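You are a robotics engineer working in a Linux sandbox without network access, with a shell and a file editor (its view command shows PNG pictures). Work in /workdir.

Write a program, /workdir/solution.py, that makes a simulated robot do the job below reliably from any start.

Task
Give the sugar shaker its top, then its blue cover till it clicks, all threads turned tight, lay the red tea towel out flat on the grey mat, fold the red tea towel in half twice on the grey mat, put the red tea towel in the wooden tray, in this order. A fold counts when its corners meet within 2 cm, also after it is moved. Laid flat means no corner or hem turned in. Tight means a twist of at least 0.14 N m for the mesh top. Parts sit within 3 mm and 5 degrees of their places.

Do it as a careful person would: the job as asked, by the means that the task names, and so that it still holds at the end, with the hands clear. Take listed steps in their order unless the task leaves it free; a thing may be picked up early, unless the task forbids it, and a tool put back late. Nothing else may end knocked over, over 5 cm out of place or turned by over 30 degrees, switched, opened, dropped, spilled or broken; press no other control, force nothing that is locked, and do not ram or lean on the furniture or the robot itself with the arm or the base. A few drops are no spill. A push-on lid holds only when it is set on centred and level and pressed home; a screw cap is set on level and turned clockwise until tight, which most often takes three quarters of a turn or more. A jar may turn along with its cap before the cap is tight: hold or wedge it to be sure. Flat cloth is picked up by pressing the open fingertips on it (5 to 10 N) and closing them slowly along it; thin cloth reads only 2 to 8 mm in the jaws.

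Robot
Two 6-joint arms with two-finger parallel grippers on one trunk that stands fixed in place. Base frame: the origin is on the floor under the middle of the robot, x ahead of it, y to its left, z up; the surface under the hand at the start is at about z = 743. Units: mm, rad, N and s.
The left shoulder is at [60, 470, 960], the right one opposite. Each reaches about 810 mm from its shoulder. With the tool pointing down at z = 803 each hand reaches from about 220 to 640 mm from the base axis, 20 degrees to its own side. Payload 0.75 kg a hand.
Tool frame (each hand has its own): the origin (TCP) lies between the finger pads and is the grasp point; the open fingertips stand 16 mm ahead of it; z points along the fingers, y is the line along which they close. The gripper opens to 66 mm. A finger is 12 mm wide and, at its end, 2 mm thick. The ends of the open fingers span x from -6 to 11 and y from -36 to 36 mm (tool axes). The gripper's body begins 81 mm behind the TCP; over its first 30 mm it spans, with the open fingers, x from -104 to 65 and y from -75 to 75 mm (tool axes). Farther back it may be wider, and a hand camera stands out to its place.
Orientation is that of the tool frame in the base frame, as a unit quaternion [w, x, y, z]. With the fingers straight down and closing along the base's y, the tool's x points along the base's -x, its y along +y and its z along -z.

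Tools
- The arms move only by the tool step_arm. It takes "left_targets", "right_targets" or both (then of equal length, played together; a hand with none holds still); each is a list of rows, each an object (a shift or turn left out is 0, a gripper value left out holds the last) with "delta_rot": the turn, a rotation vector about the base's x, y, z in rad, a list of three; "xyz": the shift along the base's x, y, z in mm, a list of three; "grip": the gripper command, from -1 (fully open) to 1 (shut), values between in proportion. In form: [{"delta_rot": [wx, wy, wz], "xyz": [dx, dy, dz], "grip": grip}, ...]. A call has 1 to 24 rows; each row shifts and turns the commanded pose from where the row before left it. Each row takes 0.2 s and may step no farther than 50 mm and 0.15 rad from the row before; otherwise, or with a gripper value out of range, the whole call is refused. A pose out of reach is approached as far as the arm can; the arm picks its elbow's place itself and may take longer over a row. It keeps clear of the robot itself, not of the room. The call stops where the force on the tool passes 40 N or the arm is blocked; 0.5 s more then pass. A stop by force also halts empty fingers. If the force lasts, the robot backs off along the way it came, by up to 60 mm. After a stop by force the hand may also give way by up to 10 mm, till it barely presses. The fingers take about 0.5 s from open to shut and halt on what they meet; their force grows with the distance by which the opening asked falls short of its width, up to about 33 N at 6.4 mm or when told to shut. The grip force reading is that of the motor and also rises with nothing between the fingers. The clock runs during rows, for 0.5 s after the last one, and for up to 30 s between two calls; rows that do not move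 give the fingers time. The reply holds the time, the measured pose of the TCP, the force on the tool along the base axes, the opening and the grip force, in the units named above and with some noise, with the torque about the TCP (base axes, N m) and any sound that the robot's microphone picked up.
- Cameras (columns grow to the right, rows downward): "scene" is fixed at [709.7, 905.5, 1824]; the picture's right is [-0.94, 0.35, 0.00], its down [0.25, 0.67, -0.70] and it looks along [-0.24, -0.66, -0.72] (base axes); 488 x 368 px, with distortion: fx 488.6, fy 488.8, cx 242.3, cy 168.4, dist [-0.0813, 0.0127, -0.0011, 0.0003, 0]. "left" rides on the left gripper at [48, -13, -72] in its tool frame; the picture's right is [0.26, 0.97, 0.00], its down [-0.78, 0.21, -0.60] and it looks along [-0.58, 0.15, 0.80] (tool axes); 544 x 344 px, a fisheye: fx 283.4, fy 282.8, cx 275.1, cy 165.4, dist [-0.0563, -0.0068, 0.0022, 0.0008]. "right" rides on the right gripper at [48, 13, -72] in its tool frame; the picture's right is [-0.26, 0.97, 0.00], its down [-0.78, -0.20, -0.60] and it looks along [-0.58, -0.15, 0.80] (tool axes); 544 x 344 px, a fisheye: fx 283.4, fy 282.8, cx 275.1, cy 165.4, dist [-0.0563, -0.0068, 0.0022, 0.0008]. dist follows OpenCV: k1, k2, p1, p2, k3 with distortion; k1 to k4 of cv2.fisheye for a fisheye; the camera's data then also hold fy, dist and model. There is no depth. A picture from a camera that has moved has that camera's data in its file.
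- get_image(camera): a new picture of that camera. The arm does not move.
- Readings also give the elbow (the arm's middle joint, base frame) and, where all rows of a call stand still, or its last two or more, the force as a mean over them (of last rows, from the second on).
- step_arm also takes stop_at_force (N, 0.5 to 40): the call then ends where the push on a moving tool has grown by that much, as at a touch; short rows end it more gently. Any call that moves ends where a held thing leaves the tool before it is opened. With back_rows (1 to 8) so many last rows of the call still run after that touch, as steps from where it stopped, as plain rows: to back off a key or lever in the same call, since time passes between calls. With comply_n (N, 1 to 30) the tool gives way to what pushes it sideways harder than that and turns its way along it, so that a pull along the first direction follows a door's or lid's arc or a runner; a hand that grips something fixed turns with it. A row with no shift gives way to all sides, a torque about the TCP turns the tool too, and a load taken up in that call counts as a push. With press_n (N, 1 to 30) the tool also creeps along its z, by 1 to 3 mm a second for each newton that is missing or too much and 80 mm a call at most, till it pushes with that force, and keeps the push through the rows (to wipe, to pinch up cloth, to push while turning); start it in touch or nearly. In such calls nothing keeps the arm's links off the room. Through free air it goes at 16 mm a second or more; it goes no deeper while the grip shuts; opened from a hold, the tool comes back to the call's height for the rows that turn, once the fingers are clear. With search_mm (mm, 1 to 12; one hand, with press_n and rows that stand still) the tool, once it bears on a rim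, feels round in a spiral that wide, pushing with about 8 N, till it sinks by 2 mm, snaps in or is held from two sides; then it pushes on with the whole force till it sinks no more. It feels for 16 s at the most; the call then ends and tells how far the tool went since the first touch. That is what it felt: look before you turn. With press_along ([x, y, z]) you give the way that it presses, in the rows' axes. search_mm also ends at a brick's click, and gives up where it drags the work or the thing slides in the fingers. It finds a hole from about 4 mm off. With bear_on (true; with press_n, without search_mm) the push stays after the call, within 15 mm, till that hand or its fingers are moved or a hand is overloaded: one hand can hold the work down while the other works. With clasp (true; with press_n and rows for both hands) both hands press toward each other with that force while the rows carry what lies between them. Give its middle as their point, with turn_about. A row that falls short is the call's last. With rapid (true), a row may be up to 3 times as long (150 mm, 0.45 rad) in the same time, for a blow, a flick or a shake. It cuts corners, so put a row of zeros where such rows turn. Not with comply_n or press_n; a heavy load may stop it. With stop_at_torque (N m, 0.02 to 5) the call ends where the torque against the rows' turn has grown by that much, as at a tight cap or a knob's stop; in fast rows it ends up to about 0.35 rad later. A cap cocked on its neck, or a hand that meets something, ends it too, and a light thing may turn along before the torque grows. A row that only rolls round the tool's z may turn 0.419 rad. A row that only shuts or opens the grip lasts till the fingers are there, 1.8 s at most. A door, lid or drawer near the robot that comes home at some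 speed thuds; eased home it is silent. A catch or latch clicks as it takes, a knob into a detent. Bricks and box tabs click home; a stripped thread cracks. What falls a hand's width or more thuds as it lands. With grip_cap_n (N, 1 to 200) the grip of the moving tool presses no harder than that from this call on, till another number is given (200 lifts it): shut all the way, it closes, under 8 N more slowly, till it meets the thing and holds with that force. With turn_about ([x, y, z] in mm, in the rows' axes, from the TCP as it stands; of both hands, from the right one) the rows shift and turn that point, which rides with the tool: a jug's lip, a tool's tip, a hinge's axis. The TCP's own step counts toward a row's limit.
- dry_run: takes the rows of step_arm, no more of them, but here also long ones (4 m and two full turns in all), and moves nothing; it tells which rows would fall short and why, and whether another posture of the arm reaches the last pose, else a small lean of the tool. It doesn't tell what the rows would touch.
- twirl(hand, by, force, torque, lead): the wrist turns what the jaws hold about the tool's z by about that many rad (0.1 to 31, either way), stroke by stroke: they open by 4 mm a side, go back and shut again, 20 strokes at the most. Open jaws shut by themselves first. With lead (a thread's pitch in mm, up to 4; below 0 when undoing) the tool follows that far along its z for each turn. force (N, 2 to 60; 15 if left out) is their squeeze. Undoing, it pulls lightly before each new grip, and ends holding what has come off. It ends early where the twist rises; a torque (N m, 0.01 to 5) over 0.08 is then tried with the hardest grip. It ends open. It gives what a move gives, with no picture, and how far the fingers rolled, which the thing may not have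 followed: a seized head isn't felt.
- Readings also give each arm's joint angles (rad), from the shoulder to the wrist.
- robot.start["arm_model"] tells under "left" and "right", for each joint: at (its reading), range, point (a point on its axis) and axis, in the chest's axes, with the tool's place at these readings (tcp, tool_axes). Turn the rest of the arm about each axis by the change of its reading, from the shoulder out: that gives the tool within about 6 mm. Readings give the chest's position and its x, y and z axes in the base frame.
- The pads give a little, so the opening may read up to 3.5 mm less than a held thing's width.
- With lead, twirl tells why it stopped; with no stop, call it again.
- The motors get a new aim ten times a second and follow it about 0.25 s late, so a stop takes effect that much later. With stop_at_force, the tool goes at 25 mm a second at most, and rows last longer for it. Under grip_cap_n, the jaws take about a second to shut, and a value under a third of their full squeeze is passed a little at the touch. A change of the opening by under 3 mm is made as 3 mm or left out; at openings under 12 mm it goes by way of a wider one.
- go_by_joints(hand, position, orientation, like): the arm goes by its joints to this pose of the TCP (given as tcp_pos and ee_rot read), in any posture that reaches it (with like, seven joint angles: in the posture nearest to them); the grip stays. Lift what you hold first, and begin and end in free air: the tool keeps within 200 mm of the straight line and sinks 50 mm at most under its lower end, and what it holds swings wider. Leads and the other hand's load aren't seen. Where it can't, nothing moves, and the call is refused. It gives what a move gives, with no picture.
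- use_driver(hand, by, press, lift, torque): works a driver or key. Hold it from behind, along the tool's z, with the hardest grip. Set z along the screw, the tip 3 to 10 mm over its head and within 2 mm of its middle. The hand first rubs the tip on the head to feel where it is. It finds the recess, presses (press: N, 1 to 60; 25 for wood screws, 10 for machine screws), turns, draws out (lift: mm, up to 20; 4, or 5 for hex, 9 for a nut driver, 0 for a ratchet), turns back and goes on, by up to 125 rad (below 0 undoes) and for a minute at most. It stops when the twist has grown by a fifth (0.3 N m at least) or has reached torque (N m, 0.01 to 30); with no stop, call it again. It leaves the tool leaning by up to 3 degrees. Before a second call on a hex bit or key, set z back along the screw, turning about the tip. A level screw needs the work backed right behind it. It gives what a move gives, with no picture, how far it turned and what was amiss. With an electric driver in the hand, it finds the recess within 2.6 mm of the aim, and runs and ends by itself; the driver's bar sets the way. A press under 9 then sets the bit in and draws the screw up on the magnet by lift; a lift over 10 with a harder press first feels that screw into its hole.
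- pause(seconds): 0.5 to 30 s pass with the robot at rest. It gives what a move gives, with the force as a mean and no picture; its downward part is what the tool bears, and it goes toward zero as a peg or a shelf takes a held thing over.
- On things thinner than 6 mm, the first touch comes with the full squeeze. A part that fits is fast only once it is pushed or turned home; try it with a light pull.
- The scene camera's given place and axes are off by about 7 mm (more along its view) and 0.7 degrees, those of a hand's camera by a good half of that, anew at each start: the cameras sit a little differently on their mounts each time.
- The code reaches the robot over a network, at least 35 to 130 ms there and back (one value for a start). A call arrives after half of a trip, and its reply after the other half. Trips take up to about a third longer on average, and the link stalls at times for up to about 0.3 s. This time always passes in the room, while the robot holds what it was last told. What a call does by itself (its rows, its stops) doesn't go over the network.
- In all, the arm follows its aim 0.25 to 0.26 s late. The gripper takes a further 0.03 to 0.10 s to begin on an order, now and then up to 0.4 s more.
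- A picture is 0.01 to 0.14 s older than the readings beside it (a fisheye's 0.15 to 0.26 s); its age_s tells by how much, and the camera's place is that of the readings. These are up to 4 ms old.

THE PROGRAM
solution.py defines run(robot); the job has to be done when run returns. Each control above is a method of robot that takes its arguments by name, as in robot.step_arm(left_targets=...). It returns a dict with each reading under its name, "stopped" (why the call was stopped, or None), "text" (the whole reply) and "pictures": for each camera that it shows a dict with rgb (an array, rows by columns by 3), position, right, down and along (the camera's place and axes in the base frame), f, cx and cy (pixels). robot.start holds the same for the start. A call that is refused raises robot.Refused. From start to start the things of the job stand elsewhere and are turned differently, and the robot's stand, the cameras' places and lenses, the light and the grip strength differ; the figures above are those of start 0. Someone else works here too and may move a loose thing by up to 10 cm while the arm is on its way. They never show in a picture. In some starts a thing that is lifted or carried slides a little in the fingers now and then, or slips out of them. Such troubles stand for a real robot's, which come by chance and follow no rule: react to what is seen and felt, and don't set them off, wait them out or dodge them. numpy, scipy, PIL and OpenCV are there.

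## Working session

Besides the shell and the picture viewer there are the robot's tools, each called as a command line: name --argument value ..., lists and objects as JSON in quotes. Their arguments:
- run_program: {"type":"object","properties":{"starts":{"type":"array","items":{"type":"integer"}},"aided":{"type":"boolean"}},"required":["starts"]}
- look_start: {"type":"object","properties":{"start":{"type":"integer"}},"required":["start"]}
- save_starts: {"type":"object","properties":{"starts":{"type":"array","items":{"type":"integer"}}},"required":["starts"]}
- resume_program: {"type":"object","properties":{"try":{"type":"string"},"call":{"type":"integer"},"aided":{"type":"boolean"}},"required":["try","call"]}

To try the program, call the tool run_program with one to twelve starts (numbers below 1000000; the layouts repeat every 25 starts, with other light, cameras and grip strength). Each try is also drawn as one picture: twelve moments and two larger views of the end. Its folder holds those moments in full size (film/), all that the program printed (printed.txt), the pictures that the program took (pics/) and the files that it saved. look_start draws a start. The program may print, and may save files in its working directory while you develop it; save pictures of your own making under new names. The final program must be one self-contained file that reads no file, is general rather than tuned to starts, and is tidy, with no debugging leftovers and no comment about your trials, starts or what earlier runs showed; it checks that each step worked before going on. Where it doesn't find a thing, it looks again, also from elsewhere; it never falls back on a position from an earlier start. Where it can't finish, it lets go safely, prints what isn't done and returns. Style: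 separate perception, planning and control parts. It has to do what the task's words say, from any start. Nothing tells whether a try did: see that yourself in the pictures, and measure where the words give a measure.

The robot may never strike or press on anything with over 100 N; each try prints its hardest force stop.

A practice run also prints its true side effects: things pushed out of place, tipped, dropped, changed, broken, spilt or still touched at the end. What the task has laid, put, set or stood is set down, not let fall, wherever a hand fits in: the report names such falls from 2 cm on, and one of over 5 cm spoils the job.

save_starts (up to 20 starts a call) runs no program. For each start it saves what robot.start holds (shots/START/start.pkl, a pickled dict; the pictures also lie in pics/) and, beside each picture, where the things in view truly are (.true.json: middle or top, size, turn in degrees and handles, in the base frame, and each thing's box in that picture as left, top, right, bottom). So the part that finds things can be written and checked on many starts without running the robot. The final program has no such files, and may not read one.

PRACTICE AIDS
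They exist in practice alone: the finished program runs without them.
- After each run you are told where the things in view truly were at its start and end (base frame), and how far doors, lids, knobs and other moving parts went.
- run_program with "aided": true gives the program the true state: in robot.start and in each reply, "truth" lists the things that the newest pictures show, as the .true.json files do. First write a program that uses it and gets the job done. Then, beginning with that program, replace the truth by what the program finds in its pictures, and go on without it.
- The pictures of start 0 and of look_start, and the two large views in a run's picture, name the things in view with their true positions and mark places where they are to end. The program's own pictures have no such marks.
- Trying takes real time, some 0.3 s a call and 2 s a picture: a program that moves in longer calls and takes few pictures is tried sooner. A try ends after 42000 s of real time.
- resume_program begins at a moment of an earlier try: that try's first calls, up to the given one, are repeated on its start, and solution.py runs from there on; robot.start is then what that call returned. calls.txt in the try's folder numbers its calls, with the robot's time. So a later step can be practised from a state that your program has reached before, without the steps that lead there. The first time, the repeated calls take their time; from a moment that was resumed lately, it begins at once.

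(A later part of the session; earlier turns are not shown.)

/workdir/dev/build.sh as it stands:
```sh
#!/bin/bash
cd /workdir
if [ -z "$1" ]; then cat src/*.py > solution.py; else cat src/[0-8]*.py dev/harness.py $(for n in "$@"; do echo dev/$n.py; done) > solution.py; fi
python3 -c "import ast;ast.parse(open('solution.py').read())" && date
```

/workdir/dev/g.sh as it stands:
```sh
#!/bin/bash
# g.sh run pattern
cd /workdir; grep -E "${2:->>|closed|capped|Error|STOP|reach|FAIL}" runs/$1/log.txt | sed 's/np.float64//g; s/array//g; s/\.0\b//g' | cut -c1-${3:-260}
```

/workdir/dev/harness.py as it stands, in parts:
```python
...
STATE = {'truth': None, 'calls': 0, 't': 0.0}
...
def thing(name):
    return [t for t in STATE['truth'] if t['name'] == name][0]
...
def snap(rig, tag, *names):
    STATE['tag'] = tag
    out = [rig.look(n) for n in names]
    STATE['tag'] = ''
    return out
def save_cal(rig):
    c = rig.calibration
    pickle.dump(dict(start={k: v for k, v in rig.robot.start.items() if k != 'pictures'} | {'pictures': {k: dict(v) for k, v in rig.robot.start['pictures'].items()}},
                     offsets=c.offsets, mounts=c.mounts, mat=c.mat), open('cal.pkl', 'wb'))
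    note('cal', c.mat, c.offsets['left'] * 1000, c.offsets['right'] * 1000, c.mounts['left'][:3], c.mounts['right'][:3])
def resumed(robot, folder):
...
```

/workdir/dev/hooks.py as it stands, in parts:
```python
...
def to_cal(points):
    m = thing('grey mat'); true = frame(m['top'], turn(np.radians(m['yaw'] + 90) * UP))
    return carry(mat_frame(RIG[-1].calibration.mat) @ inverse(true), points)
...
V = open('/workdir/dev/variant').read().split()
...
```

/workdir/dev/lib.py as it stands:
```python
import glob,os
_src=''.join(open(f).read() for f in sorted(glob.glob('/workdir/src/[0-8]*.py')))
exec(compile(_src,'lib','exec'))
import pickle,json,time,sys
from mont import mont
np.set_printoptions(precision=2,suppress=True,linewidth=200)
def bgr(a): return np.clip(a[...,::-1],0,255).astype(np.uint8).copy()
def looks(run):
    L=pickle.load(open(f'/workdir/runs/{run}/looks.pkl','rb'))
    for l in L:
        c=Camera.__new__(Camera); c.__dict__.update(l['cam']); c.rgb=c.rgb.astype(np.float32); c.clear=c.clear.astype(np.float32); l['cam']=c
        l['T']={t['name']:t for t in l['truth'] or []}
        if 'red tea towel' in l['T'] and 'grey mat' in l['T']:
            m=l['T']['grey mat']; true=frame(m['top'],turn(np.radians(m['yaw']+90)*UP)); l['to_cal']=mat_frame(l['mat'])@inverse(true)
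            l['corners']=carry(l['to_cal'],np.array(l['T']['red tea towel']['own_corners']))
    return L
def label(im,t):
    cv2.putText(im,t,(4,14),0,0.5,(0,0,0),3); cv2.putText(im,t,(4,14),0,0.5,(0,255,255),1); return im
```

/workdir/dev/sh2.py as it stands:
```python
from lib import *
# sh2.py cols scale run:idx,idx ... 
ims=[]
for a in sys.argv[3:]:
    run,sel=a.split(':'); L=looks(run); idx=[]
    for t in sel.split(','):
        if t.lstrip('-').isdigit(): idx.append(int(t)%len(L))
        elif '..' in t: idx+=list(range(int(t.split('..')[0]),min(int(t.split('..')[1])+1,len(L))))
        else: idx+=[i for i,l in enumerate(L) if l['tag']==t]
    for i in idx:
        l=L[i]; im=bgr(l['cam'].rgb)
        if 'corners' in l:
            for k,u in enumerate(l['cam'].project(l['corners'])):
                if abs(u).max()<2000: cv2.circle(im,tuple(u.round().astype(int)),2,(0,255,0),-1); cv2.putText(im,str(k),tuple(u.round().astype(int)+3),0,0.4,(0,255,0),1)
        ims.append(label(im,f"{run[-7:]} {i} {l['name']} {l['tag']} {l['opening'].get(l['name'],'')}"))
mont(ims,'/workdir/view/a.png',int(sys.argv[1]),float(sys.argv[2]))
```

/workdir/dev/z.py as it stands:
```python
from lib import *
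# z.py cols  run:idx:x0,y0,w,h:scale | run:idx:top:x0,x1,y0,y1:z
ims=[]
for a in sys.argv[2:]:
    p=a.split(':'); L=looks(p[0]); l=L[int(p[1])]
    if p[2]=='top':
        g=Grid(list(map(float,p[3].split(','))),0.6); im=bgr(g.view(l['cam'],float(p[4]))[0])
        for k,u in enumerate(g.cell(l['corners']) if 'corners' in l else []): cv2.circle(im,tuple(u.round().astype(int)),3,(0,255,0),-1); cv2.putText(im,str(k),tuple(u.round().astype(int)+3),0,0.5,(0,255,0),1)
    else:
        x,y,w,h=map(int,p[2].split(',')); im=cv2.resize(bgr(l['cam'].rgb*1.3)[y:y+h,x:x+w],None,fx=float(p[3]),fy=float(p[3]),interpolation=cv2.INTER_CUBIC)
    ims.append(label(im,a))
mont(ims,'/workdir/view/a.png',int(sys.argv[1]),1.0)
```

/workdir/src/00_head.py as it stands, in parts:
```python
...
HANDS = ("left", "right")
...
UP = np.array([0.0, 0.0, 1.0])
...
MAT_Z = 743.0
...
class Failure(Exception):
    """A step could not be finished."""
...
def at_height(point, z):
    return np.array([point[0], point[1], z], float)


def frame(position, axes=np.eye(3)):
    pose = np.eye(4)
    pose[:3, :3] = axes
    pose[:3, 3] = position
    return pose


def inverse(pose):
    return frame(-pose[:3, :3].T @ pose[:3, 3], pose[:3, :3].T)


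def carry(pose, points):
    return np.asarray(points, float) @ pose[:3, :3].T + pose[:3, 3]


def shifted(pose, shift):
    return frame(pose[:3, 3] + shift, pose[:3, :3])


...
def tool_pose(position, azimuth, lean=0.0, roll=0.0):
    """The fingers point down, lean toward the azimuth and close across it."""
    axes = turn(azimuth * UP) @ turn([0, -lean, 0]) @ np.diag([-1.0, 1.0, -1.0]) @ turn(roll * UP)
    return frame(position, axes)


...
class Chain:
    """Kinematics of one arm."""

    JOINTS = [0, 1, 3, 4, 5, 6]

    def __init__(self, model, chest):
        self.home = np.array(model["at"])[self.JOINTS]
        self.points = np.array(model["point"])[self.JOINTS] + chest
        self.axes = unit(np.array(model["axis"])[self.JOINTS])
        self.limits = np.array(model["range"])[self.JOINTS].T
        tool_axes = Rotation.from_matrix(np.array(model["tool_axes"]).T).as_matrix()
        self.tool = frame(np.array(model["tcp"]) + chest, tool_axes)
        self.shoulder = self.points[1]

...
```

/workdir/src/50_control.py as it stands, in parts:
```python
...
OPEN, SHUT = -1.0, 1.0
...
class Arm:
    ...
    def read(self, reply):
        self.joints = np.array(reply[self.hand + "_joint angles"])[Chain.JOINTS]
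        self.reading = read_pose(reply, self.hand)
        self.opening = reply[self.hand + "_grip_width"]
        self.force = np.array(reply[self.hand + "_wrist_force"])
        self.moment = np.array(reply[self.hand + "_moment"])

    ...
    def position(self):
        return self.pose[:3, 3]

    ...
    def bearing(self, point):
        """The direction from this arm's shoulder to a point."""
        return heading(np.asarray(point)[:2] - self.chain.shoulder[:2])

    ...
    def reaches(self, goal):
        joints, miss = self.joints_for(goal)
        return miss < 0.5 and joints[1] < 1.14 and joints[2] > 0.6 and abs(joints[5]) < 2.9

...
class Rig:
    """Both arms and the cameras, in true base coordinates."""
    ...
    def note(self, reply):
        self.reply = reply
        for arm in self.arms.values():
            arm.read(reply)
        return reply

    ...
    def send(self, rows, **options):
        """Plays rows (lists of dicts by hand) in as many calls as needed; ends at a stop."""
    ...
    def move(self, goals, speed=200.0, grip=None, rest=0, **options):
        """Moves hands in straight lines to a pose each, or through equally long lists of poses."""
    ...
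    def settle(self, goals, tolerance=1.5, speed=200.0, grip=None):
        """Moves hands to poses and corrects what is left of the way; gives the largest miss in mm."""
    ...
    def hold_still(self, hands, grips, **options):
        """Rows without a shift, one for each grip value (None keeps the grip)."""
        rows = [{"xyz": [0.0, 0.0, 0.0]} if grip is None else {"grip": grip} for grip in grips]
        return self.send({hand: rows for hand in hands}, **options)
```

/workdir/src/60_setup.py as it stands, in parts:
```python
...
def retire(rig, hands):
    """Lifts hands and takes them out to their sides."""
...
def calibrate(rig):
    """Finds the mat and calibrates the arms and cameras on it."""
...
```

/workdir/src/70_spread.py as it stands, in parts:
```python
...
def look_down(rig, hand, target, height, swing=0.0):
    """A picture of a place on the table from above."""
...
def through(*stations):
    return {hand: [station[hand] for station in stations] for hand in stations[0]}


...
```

```bash
cd /workdir && cat > dev/s1.py <<'E'
import collections
Part = collections.namedtuple("Part", "name radius height depth")
CAN, TOP, COVER = Part("shaker can", 27.0, 82.0, 34.0), Part("mesh top", 28.0, 21.0, 18.0), Part("blue cover", 28.0, 13.0, 10.5)
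def foot(part):
    t = thing(part.name); return to_cal(np.array([*t['centre'][:2], t['foot_top_z'][0]]))
def grasp_pose(arm, part, base, least=0.0, roll=0.0):
    for lean in np.arange(least, 1.0, 0.05):
        axes = tool_pose(np.zeros(3), arm.bearing(base), lean, roll)[:3, :3]
        pad = axes @ [min(5.0, 0.5 + 15 * lean), 0.0, 9.0]
        low = (axes @ [10.0, 0.0, 15.5])[2]
        pose = frame([base[0] - pad[0], base[1] - pad[1], base[2] + part.height - part.depth - low], axes)
        if arm.reaches(pose) and arm.reaches(shifted(pose, 50 * UP)):
            return pose, lean
    raise Failure("out of reach")
def state(rig, tag, *cams):
    snap(rig, tag, *cams)
    note('>>', tag, [{k: v for k, v in thing(p.name).items() if k not in ('box', 'size', 'name')} for p in (CAN, TOP, COVER)], ' '.join(f"{h[0]}:w{a.opening} tcp{a.position.round(1)}" for h, a in rig.arms.items()))
def pick(rig, hand, part, least=0.0, roll=0.0):
    arm = rig.arms[hand]
    pose, lean = grasp_pose(arm, part, foot(part), least, roll)
    back = -pose[:3, 2]
    rig.move({hand: shifted(pose, 110 * back)}, grip=OPEN, rest=3); state(rig, 'far', hand)
    rig.move({hand: shifted(pose, (part.depth + 25) * back)}, rest=3); state(rig, 'near', hand)
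    pose, lean = grasp_pose(arm, part, foot(part), least, roll)
    rig.settle({hand: shifted(pose, (part.depth + 8) * back)}, tolerance=1.2, speed=100.0)
    rig.settle({hand: pose}, speed=60.0, tolerance=2.0); state(rig, 'around', hand)
    base = foot(part)
    rig.hold_still([hand], [SHUT, None]); state(rig, 'shut', hand)
    return carry(inverse(arm.pose), base), lean
def bring(rig, hand, part, held, lean, spots):
    arm = rig.arms[hand]
    def over(p, dz):
        axes = tool_pose(np.zeros(3), arm.bearing(p), lean)[:3, :3]
        return frame(p + dz * UP - axes @ held, axes)
    rig.move({hand: [shifted(arm.pose, 30 * UP)] + [over(p, 30) for p in spots]}, speed=170.0, rest=3); state(rig, 'held', hand)
    rig.settle({hand: over(spots[-1], 8)}, speed=80.0, tolerance=3.0)
    rig.move({hand: over(spots[-1], -2)}, speed=40.0, rest=2); state(rig, 'down', hand)
    rig.hold_still([hand], [OPEN]); state(rig, 'opened', hand)
    rig.move({hand: shifted(arm.pose, -(part.depth + 30) * arm.pose[:3, 2])}, speed=100.0, rest=2); state(rig, 'left', hand)
def spots(rig):
    m = rig.calibration.mat
    W = np.array([m[0] - 70, max(m[1] - 180, -210), MAT_Z]); return W, W + [0, 110, 0]
def stage(rig):
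    W, S = spots(rig)
    retire(rig, HANDS); state(rig, 'scene', 'scene')
    STATE['tag'] = 'over'; look_down(rig, 'right', np.array([660, -380, 0]), 260.0); look_down(rig, 'left', np.array([650, 230, 0]), 260.0); STATE['tag'] = ''
    retire(rig, ['left'])
    for part, spot in ((CAN, W), (TOP, S)):
        base = foot(part); held, lean = pick(rig, 'right', part)
        bring(rig, 'right', part, held, lean, [np.array([min(base[0], 620), W[1] + 0, MAT_Z]), spot] if part is CAN else [np.array([600, S[1] - 70, MAT_Z]), spot])
        rig.move({'right': shifted(rig.arms['right'].pose, 80 * UP)})
E
cat > dev/s2.py <<'E'
def experiment(robot):
    rig = Rig(robot); calibrate(rig); save_cal(rig)
    stage(rig)
    note('STAGED')
    held, lean = pick(rig, 'right', TOP, roll=-2.4)
    rig.move({'right': shifted(rig.arms['right'].pose, 30 * UP)}, rest=2); state(rig, 'held', 'right')
    note(rig.arms['right'].joints)
E
dev/build.sh hooks s1 s2
```

```text
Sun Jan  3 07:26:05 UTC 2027
```

run_program --starts '[1,13]' --aided true

```text
start 1: the program ran to its end; ended at 106 s after 90 calls; force stops 0; side effects: shaker top is still touched; picture: runs/028_start1/film.png
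truly, at the start (base frame, mm): shaker can middle [684.0, -273.0, 781.0], turned -67.0 degrees; mesh top middle [651.0, -395.0, 750.0], turned -125.0 degrees; blue cover middle [712.0, 243.0, 746.0], turned -71.0 degrees; red tea towel middle [428.0, 441.0, 762.0], its own corners [[390.0, 416.0, 742.0], [424.0, 328.0, 741.0], [496.0, 342.0, 770.0], [512.0, 543.0, 741.0]], 26% lying open; grey mat top [443.0, 40.0, 743.0], turned -90.0 degrees; linen tray top [411.0, -356.0, 745.0], turned -89.0 degrees; tea towel middle [68.0, 1048.0, 913.0], its own corners [[-46.0, 881.0, 911.0], [-41.0, 883.0, 913.0], [-43.0, 890.0, 914.0], [-42.0, 894.0, 916.0]], 26% lying open; wooden tray middle [411.0, -356.0, 752.0], turned -89.0 degrees
truly, at the end (base frame, mm): shaker can middle [371.0, -138.0, 784.0], turned -38.0 degrees; mesh top middle [370.0, -29.0, 780.0], turned -78.0 degrees; blue cover middle [712.0, 243.0, 746.0], turned -71.0 degrees; red tea towel middle [428.0, 441.0, 762.0], its own corners [[390.0, 416.0, 742.0], [424.0, 328.0, 741.0], [496.0, 342.0, 770.0], [512.0, 543.0, 741.0]], 26% lying open; grey mat top [443.0, 40.0, 743.0], turned -90.0 degrees; linen tray top [411.0, -356.0, 745.0], turned -89.0 degrees; wooden tray middle [411.0, -356.0, 752.0], turned -89.0 degrees

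start 13: the program ran to its end; ended at 116 s after 96 calls; force stops 1, the hardest at 40 N; side effects: none; picture: runs/028_start13/film.png
truly, at the start (base frame, mm): shaker can middle [654.0, -432.0, 781.0], turned -89.0 degrees; mesh top middle [772.0, -417.0, 750.0], turned -102.0 degrees; blue cover middle [660.0, 257.0, 746.0], turned -61.0 degrees; red tea towel middle [478.0, 291.0, 762.0], its own corners [[440.0, 265.0, 742.0], [474.0, 177.0, 741.0], [546.0, 192.0, 770.0], [562.0, 393.0, 741.0]], 26% lying open; grey mat top [493.0, -110.0, 743.0], turned -90.0 degrees; linen tray top [463.0, -532.0, 745.0], turned -91.0 degrees; wooden tray middle [463.0, -532.0, 752.0], turned -91.0 degrees
truly, at the end (base frame, mm): shaker can middle [360.0, -228.0, 784.0], turned 12.0 degrees; mesh top middle [424.0, -64.0, 753.0], turned -53.0 degrees; blue cover middle [660.0, 257.0, 746.0], turned -61.0 degrees; red tea towel middle [478.0, 291.0, 762.0], its own corners [[440.0, 265.0, 742.0], [474.0, 177.0, 741.0], [546.0, 192.0, 770.0], [562.0, 393.0, 741.0]], 26% lying open; grey mat top [493.0, -110.0, 743.0], turned -90.0 degrees; linen tray top [463.0, -532.0, 745.0], turned -91.0 degrees; tea towel middle [118.0, 898.0, 913.0], its own corners [[4.0, 731.0, 911.0], [9.0, 733.0, 913.0], [8.0, 740.0, 914.0], [8.0, 744.0, 916.0]], 26% lying open
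```

```bash
cd /workdir/dev && ./g.sh 028_start13 '>>|STOP|Error|STAGED|reach' 420 | sed "s/'foot_top_z'/z/g; s/'centre'/c/g; s/'//g" | head -50; python3 sh2.py 4 0.7 028_start13:1..20
```

```text
[27 31s] >> scene [{c: [654, -432, 781], yaw: -89, tilt: 0, z: [740, 822]}, {c: [772, -417, 750], yaw: -102, tilt: 0, z: [740, 761]}, {c: [660, 257, 746], yaw: -61, tilt: 0, z: [740, 753]}] l:w66 tcp[ 339.4  597.1 1025.9] r:w66 tcp[ 341.6 -599.9 1021.5]
[34 42s] >> far [{c: [654, -432, 781], yaw: -89, tilt: 0, z: [740, 822]}, {c: [772, -417, 750], yaw: -102, tilt: 0, z: [740, 761]}, {c: [660, 257, 746], yaw: -61, tilt: 0, z: [740, 753]}] l:w66 tcp[ 339.9  601.2 1024.6] r:w66 tcp[ 641.1 -436.5  912.7]
[36 43s] >> near [{c: [656, -492, 781], yaw: -90, tilt: 0, z: [740, 822]}, {c: [772, -417, 750], yaw: -102, tilt: 0, z: [740, 761]}, {c: [660, 257, 746], yaw: -61, tilt: 0, z: [740, 753]}] l:w66 tcp[ 339.9  601.3 1024.6] r:w66 tcp[ 647.  -434.4  862.3]
[41 49s] >> around [{c: [656, -492, 781], yaw: -90, tilt: 0, z: [740, 822]}, {c: [772, -417, 750], yaw: -102, tilt: 0, z: [740, 761]}, {c: [660, 257, 746], yaw: -61, tilt: 0, z: [740, 753]}] l:w66 tcp[ 339.8  601.3 1024.6] r:w66 tcp[ 652.2 -495.9  802.3]
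[44 52s] >> shut [{c: [656, -491, 781], yaw: -90, tilt: 0, z: [740, 822]}, {c: [772, -417, 750], yaw: -102, tilt: 0, z: [740, 761]}, {c: [660, 257, 746], yaw: -61, tilt: 0, z: [740, 753]}] l:w66 tcp[ 339.8  601.3 1024.6] r:w53.1 tcp[ 652.6 -495.8  802.3]
[46 57s] >> held [{c: [453, -135, 871], yaw: -65, tilt: 23, z: [821, 922]}, {c: [772, -417, 750], yaw: -102, tilt: 0, z: [740, 761]}, {c: [660, 257, 746], yaw: -61, tilt: 0, z: [740, 753]}] l:w66 tcp[ 339.8  601.3 1024.6] r:w52.8 tcp[ 462.6 -135.5  894.9]
[50 63s] >> down [{c: [426, -205, 784], yaw: -44, tilt: 0, z: [743, 825]}, {c: [772, -417, 750], yaw: -102, tilt: 0, z: [740, 761]}, {c: [660, 257, 746], yaw: -61, tilt: 0, z: [740, 753]}] l:w66 tcp[ 339.8  601.2 1024.6] r:w52.8 tcp[ 424.7 -207.2  813.8]
[53 66s] >> opened [{c: [426, -205, 784], yaw: -44, tilt: 0, z: [743, 825]}, {c: [772, -417, 750], yaw: -102, tilt: 0, z: [740, 761]}, {c: [660, 257, 746], yaw: -61, tilt: 0, z: [740, 753]}] l:w66 tcp[ 339.8  601.2 1024.6] r:w65.7 tcp[ 424.6 -207.3  813.9]
[55 67s] >> left [{c: [426, -205, 784], yaw: -44, tilt: 0, z: [743, 825]}, {c: [772, -417, 750], yaw: -102, tilt: 0, z: [740, 761]}, {c: [660, 257, 746], yaw: -61, tilt: 0, z: [740, 753]}] l:w66 tcp[ 339.8  601.2 1024.6] r:w65.7 tcp[ 418.  -212.1  865.6]
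[58 72s] >> far [{c: [426, -205, 784], yaw: -44, tilt: 0, z: [743, 825]}, {c: [772, -417, 750], yaw: -102, tilt: 0, z: [740, 761]}, {c: [660, 257, 746], yaw: -61, tilt: 0, z: [740, 753]}] l:w66 tcp[ 339.8  601.2 1024.6] r:w65.7 tcp[ 685.3 -427.3  837.9]
[60 73s] >> near [{c: [426, -205, 784], yaw: -44, tilt: 0, z: [743, 825]}, {c: [772, -417, 750], yaw: -102, tilt: 0, z: [740, 761]}, {c: [660, 257, 746], yaw: -61, tilt: 0, z: [740, 753]}] l:w66 tcp[ 339.8  601.2 1024.6] r:w65.7 tcp[ 734.1 -423.4  790.8]
[63 76s] >> around [{c: [426, -205, 784], yaw: -44, tilt: 0, z: [743, 825]}, {c: [772, -417, 750], yaw: -102, tilt: 0, z: [740, 761]}, {c: [660, 257, 746], yaw: -61, tilt: 0, z: [740, 753]}] l:w66 tcp[ 339.8  601.2 1024.6] r:w65.7 tcp[ 764.6 -422.   759.7]
[66 79s] >> shut [{c: [426, -205, 784], yaw: -44, tilt: 0, z: [743, 825]}, {c: [772, -416, 751], yaw: -101, tilt: 0, z: [740, 761]}, {c: [660, 257, 746], yaw: -61, tilt: 0, z: [740, 753]}] l:w66 tcp[ 339.8  601.2 1024.6] r:w54.9 tcp[ 764.4 -421.5  759.9]
[68 84s] >> held [{c: [376, -208, 784], yaw: 7, tilt: 0, z: [743, 825]}, {c: [424, -100, 773], yaw: -53, tilt: 4, z: [761, 785]}, {c: [660, 257, 746], yaw: -61, tilt: 0, z: [740, 753]}] l:w66 tcp[ 339.8  601.2 1024.6] r:w54 tcp[ 419.7 -104.2  792. ]
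[72 87s] >> down [{c: [374, -209, 784], yaw: 8, tilt: 0, z: [743, 825]}, {c: [425, -94, 754], yaw: -52, tilt: 0, z: [743, 764]}, {c: [660, 257, 746], yaw: -61, tilt: 0, z: [740, 753]}] l:w66 tcp[ 339.8  601.2 1024.6] r:w54.3 tcp[421.2 -98.3 771.4]
[75 90s] >> opened [{c: [374, -209, 784], yaw: 8, tilt: 0, z: [743, 825]}, {c: [425, -93, 753], yaw: -52, tilt: 0, z: [743, 764]}, {c: [660, 257, 746], yaw: -61, tilt: 0, z: [740, 753]}] l:w66 tcp[ 339.8  601.2 1024.6] r:w66 tcp[421.4 -98.9 771.2]
[77 92s] >> left [{c: [360, -228, 784], yaw: 12, tilt: 0, z: [743, 825]}, {c: [425, -93, 753], yaw: -52, tilt: 0, z: [743, 764]}, {c: [660, 257, 746], yaw: -61, tilt: 0, z: [740, 753]}] l:w66 tcp[ 339.8  601.2 1024.6] r:w66 tcp[ 390.9 -129.7  787.9]
[78 93s] STAGED
[80 98s] >> far [{c: [360, -228, 784], yaw: 12, tilt: 0, z: [743, 825]}, {c: [425, -93, 753], yaw: -52, tilt: 0, z: [743, 764]}, {c: [660, 257, 746], yaw: -61, tilt: 0, z: [740, 753]}] l:w66 tcp[ 339.8  601.2 1024.7] r:w66 tcp[412.2 -82.5 876. ]
[82 100s] >> near [{c: [360, -228, 784], yaw: 12, tilt: 0, z: [743, 825]}, {c: [425, -93, 753], yaw: -52, tilt: 0, z: [743, 764]}, {c: [660, 257, 746], yaw: -61, tilt: 0, z: [740, 753]}] l:w66 tcp[ 339.8  601.2 1024.7] r:w66 tcp[412.8 -81.9 805.1]
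[88 109s]    . step_arm  [5] 3.3s r p[413.4, -77.9, 783.6] F[-3.1, -3.3, 4.6] M[-0.1, -0.14, 0.01] w66 g0 stops so far: 1, the hardest at 40 N stopped in row 5 (right hand): the force on the tool passed its limit at 40 N (the readings are from after the stop); the commanded pose is now the measured one STOP:stopped in row 5 (right hand): the force on the tool passed its limit at 40 N (the readings are from after the 
[91 112s] >> around [{c: [360, -228, 784], yaw: 12, tilt: 0, z: [743, 825]}, {c: [429, -88, 753], yaw: -52, tilt: 0, z: [743, 764]}, {c: [660, 257, 746], yaw: -61, tilt: 0, z: [740, 753]}] l:w66 tcp[ 339.9  600.9 1024.7] r:w65.7 tcp[418.6 -78.2 783.2]
[94 114s] >> shut [{c: [360, -228, 784], yaw: 12, tilt: 0, z: [743, 825]}, {c: [434, -62, 753], yaw: -53, tilt: 0, z: [743, 764]}, {c: [660, 257, 746], yaw: -61, tilt: 0, z: [740, 753]}] l:w66 tcp[ 339.9  600.9 1024.7] r:w0 tcp[423.6 -84.5 780.9]
[96 116s] >> held [{c: [360, -228, 784], yaw: 12, tilt: 0, z: [743, 825]}, {c: [424, -64, 753], yaw: -53, tilt: 0, z: [743, 764]}, {c: [660, 257, 746], yaw: -61, tilt: 0, z: [740, 753]}] l:w66 tcp[ 339.9  600.9 1024.7] r:w0 tcp[412.3 -87.  781.6]
```

View /workdir/view/a.png

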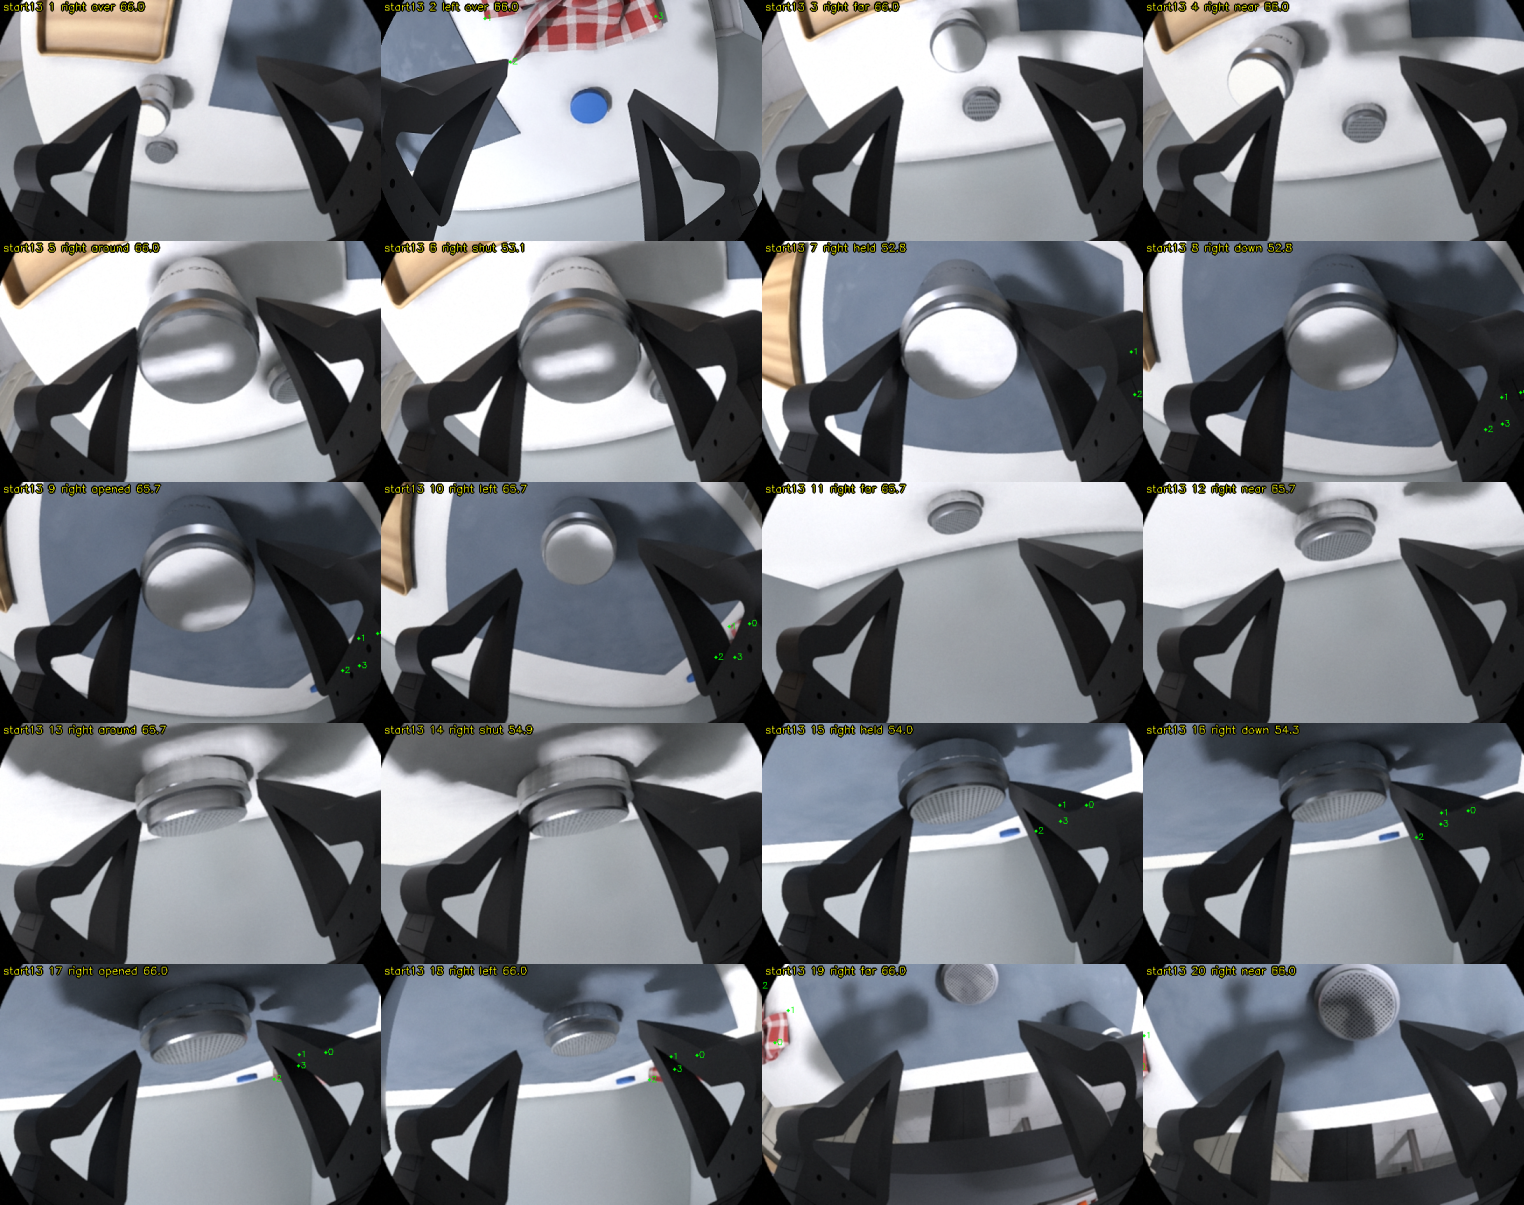

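```bash
cd /workdir && sed -n '/^\[44/,/^\[50/p;/^\[79/,/^\[88/p' runs/028_start13/log.txt | grep -v -E "look|>>" | cut -c1-420; tail -3 runs/028_start13/log.txt | cut -c1-200;  cd dev; ./g.sh 028_start1 '>>|STOP|Error|STAGED|reach' 420 | sed "s/'foot_top_z'/z/g; s/'centre'/c/g; s/'//g; s/, {c: .712.*l:w66 tcp[^r]*/ /" | head -50; tail -1 ../runs/028_start1/log.txt; python3 - <<'E'
import pickle,numpy as np
d=pickle.load(open('/workdir/runs/028_start13/cal.pkl','rb'))
print(d['start']['arm_model']['right']); print(d['mat'],d['offsets'])
E
```

```text
[45 57s]    . step_arm  [24] 10.4s r p[463.1, -129.9, 893.6] F[-2.5, -2.6, -4.0] M[0.08, -0.17, -0.02] w52.8 g27.3 
[47 60s]    . step_arm  [10] 6.2s r p[425.3, -203.7, 831.3] F[6.9, 5.0, -5.1] M[-0.11, 0.16, 0.01] w52.8 g27.1 
[48 61s]    . step_arm  [4] 2.0s r p[424.1, -203.1, 816.6] F[-6.0, -4.7, 0.4] M[-0.05, 0.16, -0.03] w52.8 g27.2 
[49 63s]    . step_arm  [4] 2.4s r p[426.7, -201.6, 814.4] F[-1.8, -1.7, 17.3] M[0.07, 0.35, 0.03] w52.8 g26.9 
[79 98s]    . step_arm  [22] 7.3s r p[407.3, -82.0, 876.3] F[-7.5, -8.6, -0.8] M[0.18, -0.06, -0.04] w66.0 g0.1 
[81 100s]    . step_arm  [5] 2.7s r p[407.8, -81.3, 805.3] F[2.4, 0.2, 2.4] M[-0.1, 0.15, -0.01] w66.0 g0.0 
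[83 101s]    . step_arm  [4] 2.0s r p[406.2, -83.8, 788.6] F[1.9, 1.9, 2.4] M[-0.11, 0.16, -0.01] w66.0 g0.2 
[84 103s]    . step_arm  [4] 1.9s r p[408.7, -82.3, 789.9] F[-0.8, 0.2, 2.1] M[-0.16, 0.1, 0.02] w66.0 g0.1 
[85 104s]    . step_arm  [4] 1.7s r p[407.9, -83.0, 788.2] F[4.4, 3.8, 0.7] M[-0.05, 0.1, -0.01] w66.0 g0.1 
[86 106s]    . step_arm  [4] 3.7s r p[406.7, -84.1, 787.6] F[-0.5, -1.3, -1.2] M[0.16, -0.1, -0.05] w66.0 g0.0 
[87 107s]    . step_arm  [5] 5.1s r p[411.0, -79.8, 783.2] F[-6.0, -6.5, 25.6] M[-1.01, 0.07, -0.28] w66.0 g0.0 
[88 109s]    . step_arm  [5] 3.3s r p[413.4, -77.9, 783.6] F[-3.1, -3.3, 4.6] M[-0.1, -0.14, 0.01] w66.0 g0.0 stops so far: 1, the hardest at 40 N stopped in row 5 (right hand): the force on the tool passed its limit at 40 N (the readings are from after the stop); the commanded pose is now the measured one STOP:stopped in row 5 (right hand): the force on the tool passed its limit at 40 N (the readings are from after 
[96 116s] look 23 right held can [360, -228, 784] y12 t0 | top [424, -64, 753] y-53 t0 | cover [660, 257, 746] y-61 t0 | towel own [[440, 265, 742], [474, 177, 741], [546, 192, 770], [562, 393, 741]] 
[96 116s] >> held [{'centre': [360.0, -228.0, 784.0], 'yaw': 12.0, 'tilt': 0, 'foot_top_z': [743.0, 825.0]}, {'centre': [424.0, -64.0, 753.0], 'yaw': -53.0, 'tilt': 0, 'foot_top_z': [743.0, 764.0]}, {
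[96 116s] [ 0.8  0.8  1.2 -3.1 -1.1  0.8]
[27 31s] >> scene [{c: [684, -273, 781], yaw: -67, tilt: 0, z: [740, 822]}, {c: [651, -395, 750], yaw: -125, tilt: 0, z: [740, 761]} r:w66 tcp[ 341.  -599.2 1023.8]
[34 42s] >> far [{c: [684, -273, 781], yaw: -67, tilt: 0, z: [740, 822]}, {c: [651, -395, 750], yaw: -125, tilt: 0, z: [740, 761]} r:w66 tcp[ 653.  -274.8  905.5]
[36 44s] >> near [{c: [684, -273, 781], yaw: -67, tilt: 0, z: [740, 822]}, {c: [651, -395, 750], yaw: -125, tilt: 0, z: [740, 761]} r:w66 tcp[ 669.2 -267.6  860.1]
[39 47s] >> around [{c: [684, -273, 781], yaw: -67, tilt: 0, z: [740, 822]}, {c: [651, -395, 750], yaw: -125, tilt: 0, z: [740, 761]} r:w66 tcp[ 690.7 -260.7  805.1]
[42 49s] >> shut [{c: [684, -271, 781], yaw: -67, tilt: 0, z: [740, 822]}, {c: [651, -395, 750], yaw: -125, tilt: 0, z: [740, 761]} r:w52.8 tcp[ 691.2 -260.7  805.4]
[44 54s] >> held [{c: [370, -138, 814], yaw: -38, tilt: 0, z: [773, 855]}, {c: [651, -395, 750], yaw: -125, tilt: 0, z: [740, 761]} r:w52.8 tcp[ 374.7 -132.1  838.2]
[48 58s] >> down [{c: [371, -138, 784], yaw: -38, tilt: 0, z: [743, 825]}, {c: [651, -395, 750], yaw: -125, tilt: 0, z: [740, 761]} r:w52.8 tcp[ 375.2 -131.5  808.2]
[51 60s] >> opened [{c: [371, -138, 784], yaw: -38, tilt: 0, z: [743, 825]}, {c: [651, -395, 750], yaw: -125, tilt: 0, z: [740, 761]} r:w66 tcp[ 375.4 -131.5  808.1]
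[53 62s] >> left [{c: [371, -138, 784], yaw: -38, tilt: 0, z: [743, 825]}, {c: [651, -395, 750], yaw: -125, tilt: 0, z: [740, 761]} r:w66 tcp[ 359.6 -149.5  865.2]
[56 67s] >> far [{c: [371, -138, 784], yaw: -38, tilt: 0, z: [743, 825]}, {c: [651, -395, 750], yaw: -125, tilt: 0, z: [740, 761]} r:w66 tcp[ 649.6 -383.6  869.2]
[58 68s] >> near [{c: [371, -138, 784], yaw: -38, tilt: 0, z: [743, 825]}, {c: [651, -395, 750], yaw: -125, tilt: 0, z: [740, 761]} r:w66 tcp[ 658.2 -384.4  803.9]
[62 73s] >> around [{c: [371, -138, 784], yaw: -38, tilt: 0, z: [743, 825]}, {c: [651, -395, 750], yaw: -125, tilt: 0, z: [740, 761]} r:w66 tcp[ 661.5 -383.   757.5]
[65 75s] >> shut [{c: [371, -138, 784], yaw: -38, tilt: 0, z: [743, 825]}, {c: [651, -393, 751], yaw: -124, tilt: 1, z: [740, 762]} r:w54.8 tcp[ 662.3 -383.   757.3]
[68 82s] >> held [{c: [371, -138, 784], yaw: -38, tilt: 0, z: [743, 825]}, {c: [371, -29, 782], yaw: -78, tilt: 0, z: [771, 792]} r:w54.8 tcp[375.2 -21.3 788. ]
[71 85s] >> down [{c: [371, -138, 784], yaw: -38, tilt: 0, z: [743, 825]}, {c: [372, -28, 754], yaw: -78, tilt: 1, z: [743, 765]} r:w54.8 tcp[375.2 -20.1 760.4]
[74 88s] >> opened [{c: [371, -138, 784], yaw: -38, tilt: 0, z: [743, 825]}, {c: [371, -28, 753], yaw: -78, tilt: 0, z: [743, 764]} r:w65.6 tcp[376.7 -21.1 760.4]
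[76 90s] >> left [{c: [371, -138, 784], yaw: -38, tilt: 0, z: [743, 825]}, {c: [371, -28, 753], yaw: -78, tilt: 0, z: [743, 764]} r:w65.6 tcp[371.  -25.3 805.7]
[77 91s] STAGED
[79 96s] >> far [{c: [371, -138, 784], yaw: -38, tilt: 0, z: [743, 825]}, {c: [371, -28, 753], yaw: -78, tilt: 0, z: [743, 764]} r:w65.6 tcp[373.  -21.2 875.1]
[81 98s] >> near [{c: [371, -138, 784], yaw: -38, tilt: 0, z: [743, 825]}, {c: [371, -28, 753], yaw: -78, tilt: 0, z: [743, 764]} r:w65.6 tcp[372.6 -22.3 805.9]
[85 102s] >> around [{c: [371, -138, 784], yaw: -38, tilt: 0, z: [743, 825]}, {c: [371, -28, 753], yaw: -78, tilt: 0, z: [743, 764]} r:w65.6 tcp[373.6 -21.1 762.4]
[88 104s] >> shut [{c: [371, -138, 784], yaw: -38, tilt: 0, z: [743, 825]}, {c: [371, -28, 754], yaw: -78, tilt: 0, z: [743, 764]} r:w55.2 tcp[373.3 -21.3 762.5]
[90 106s] >> held [{c: [371, -138, 784], yaw: -38, tilt: 0, z: [743, 825]}, {c: [370, -29, 780], yaw: -78, tilt: 1, z: [770, 791]} r:w55.2 tcp[372.8 -22.7 789.1]
[90 106s] [ 0.9  0.9  1.1 -0.   1.2 -2.4]
{'at': [-0.88994, 0.04695, 0.0, 1.62089, -0.00506, 1.51303, -0.89064], 'range': [[-3.05433, 3.05433], [-1.81514, 1.22173], [0.0, 0.0], [0.03491, 3.10669], [-3.05433, 3.05433], [-1.8326, 2.19911], [-3.05433, 3.05433]], 'point': [[60.0, -470.0, -48.1], [60.0, -470.0, 0.0], [60.0, -470.0, 0.0], [106.3, -527.2, 296.9], [231.6, -681.9, 277.5], [294.2, -759.2, 267.8], [291.2, -756.3, 163.1]], 'axis': [[0.0, 0.0, 1.0], [0.7771, 0.6294, 0.0], [0.0, 0.0, 0.0], [0.7771, 0.6294, 0.0], [0.6264, -0.7734, -0.097], [0.7768, 0.6298, -0.005], [-0.0287, 0.0274, -0.9992]], 'slides': [False, False, False, False, False, False, False], 'tcp': [288.6, -753.7, 68.2], 'tool_axes': [[-0.9996, -0.0006, 0.0279], [0.0001, 0.9996, 0.0274], [-0.0279, 0.0274, -0.9992]]}
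[ 4.91787233e+02 -1.12493148e+02 -7.62916787e-03] {'left': array([ 0.01936889,  0.00701135, -0.01357536, -0.03425687, -0.01083354,
       -0.00568701]), 'right': array([-0.00880912, -0.00134908,  0.00354124,  0.00406606,  0.01894159,
       -0.03347629])}
```

```bash
cd /workdir/dev && python3 z.py 3 028_start13:5:170,10,240,240:2.2 028_start13:13:170,20,240,160:2.2 028_start13:20:190,0,240,160:2.2 028_start1:3:170,0,240,240:2.2 028_start1:21:150,20,240,240:2.2 028_start1:18:170,0,240,200:2.2
```

```text
(no output)
```

View /workdir/view/a.png

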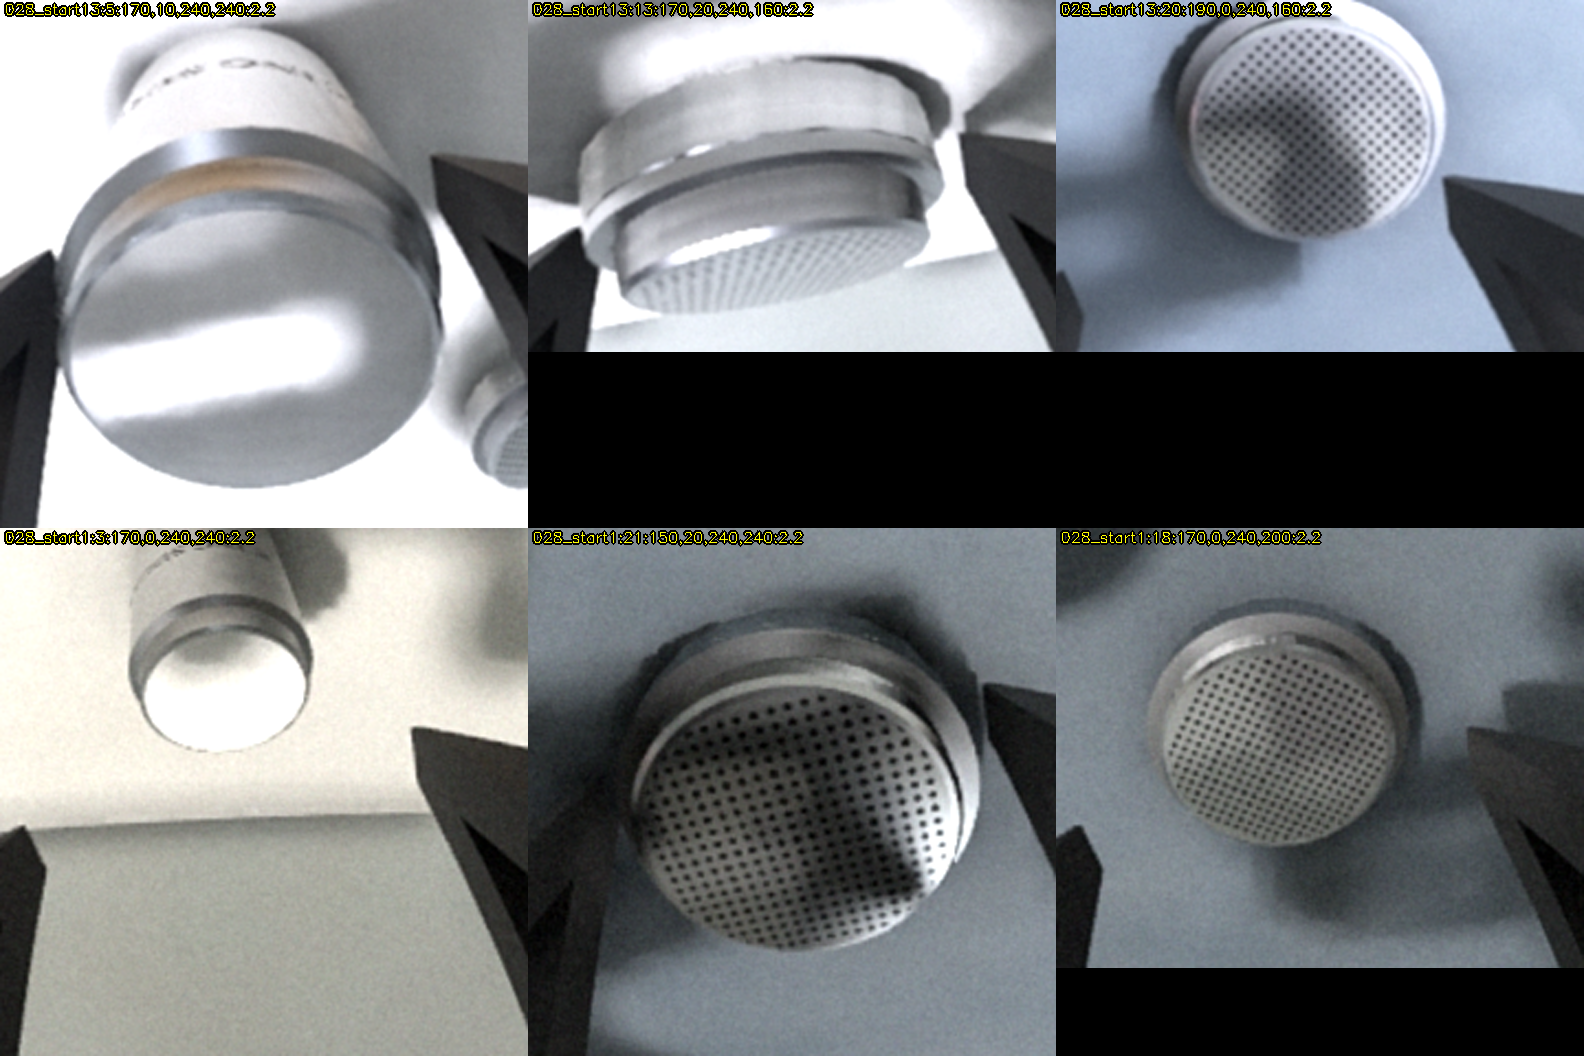

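```bash
cd /workdir && python3 - <<'E'
import re
p='src/00_head.py'; s=open(p).read()
s=s.replace("""        self.limits = np.array(model["range"])[self.JOINTS].T
""","""        self.limits = np.array(model["range"])[self.JOINTS].T
        self.limits[0, 2] = self.STRAIGHTEST_ELBOW
""").replace("""    JOINTS = [0, 1, 3, 4, 5, 6]
""","""    JOINTS = [0, 1, 3, 4, 5, 6]
    STRAIGHTEST_ELBOW = 0.45
""")
open(p,'w').write(s)
E
cat > dev/s3.py <<'E'
def experiment(robot):
    rig = resumed(robot, '028_start1'); note('variant', V)
    h = 'right'; arm = rig.arms[h]; state(rig, 'start', h)
    t = thing(TOP.name); held = carry(inverse(arm.pose), to_cal(np.array(t['centre'])) - 10.5 * UP); note('held', held)
    mouth = foot(CAN) + CAN.height * UP
    axes = tool_pose(np.zeros(3), arm.bearing(mouth), 0.0, -2.85)[:3, :3]
    def over(dz, off=np.zeros(3)): return {h: frame(mouth + off + dz * UP - axes @ held, axes)}
    rig.move(through({h: shifted(arm.pose, 90 * UP)}, over(45, 50 * at_height(axes[:, 0], 0) * -1)), rest=3); state(rig, 'aside', h)
    rig.move(over(40), rest=3); state(rig, 'above', h)
    rig.settle(over(4), tolerance=0.8, speed=80.0); state(rig, 'above', h); note(arm.joints)
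    rig.move(over(-3), speed=30.0, rest=2); state(rig, 'on', h)
    F = float(V[0])
    rig.hold_still([h], [None] * 6, press_n=F); state(rig, 'pressed', h)
    for k in range(7):
        rig.send({h: [{"delta_rot": (0.2 * arm.reading[:3, 2]).tolist()}] * 4}, press_n=F); state(rig, 'turn', h); note(arm.joints)
    for line in rig.reply['text'].split('\n'): note(line)
    rig.hold_still([h], [OPEN]); rig.move({h: shifted(arm.pose, 60 * UP)}, rest=2); state(rig, 'end', h)
E
echo 12 > dev/variant; dev/build.sh hooks s1 s3
```

```text
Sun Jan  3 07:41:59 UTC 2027
```

resume_program --try "028_start1" --call 90 --aided true

```text
start 1: the program ran to its end; ended at 141 s after 39 calls; force stops 0; side effects: none; picture: runs/029_start1/film.png
truly, at the start (base frame, mm): shaker can middle [684.0, -273.0, 781.0], turned -67.0 degrees; mesh top middle [651.0, -395.0, 750.0], turned -125.0 degrees; blue cover middle [712.0, 243.0, 746.0], turned -71.0 degrees; red tea towel middle [428.0, 441.0, 762.0], its own corners [[390.0, 416.0, 742.0], [424.0, 328.0, 741.0], [496.0, 342.0, 770.0], [512.0, 543.0, 741.0]], 26% lying open; grey mat top [443.0, 40.0, 743.0], turned -90.0 degrees; linen tray top [411.0, -356.0, 745.0], turned -89.0 degrees; tea towel middle [68.0, 1048.0, 913.0], its own corners [[-46.0, 881.0, 911.0], [-41.0, 883.0, 913.0], [-43.0, 890.0, 914.0], [-42.0, 894.0, 916.0]], 26% lying open; wooden tray middle [411.0, -356.0, 752.0], turned -89.0 degrees
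truly, at the end (base frame, mm): shaker can middle [375.0, -133.0, 784.0], turned -50.0 degrees; mesh top middle [375.0, -133.0, 827.0], turned -19.0 degrees; blue cover middle [712.0, 243.0, 746.0], turned -71.0 degrees; red tea towel middle [428.0, 441.0, 762.0], its own corners [[390.0, 416.0, 742.0], [424.0, 328.0, 741.0], [496.0, 342.0, 770.0], [512.0, 543.0, 741.0]], 26% lying open; grey mat top [443.0, 40.0, 743.0], turned -90.0 degrees; linen tray top [411.0, -356.0, 745.0], turned -89.0 degrees; wooden tray middle [411.0, -356.0, 752.0], turned -89.0 degrees
```

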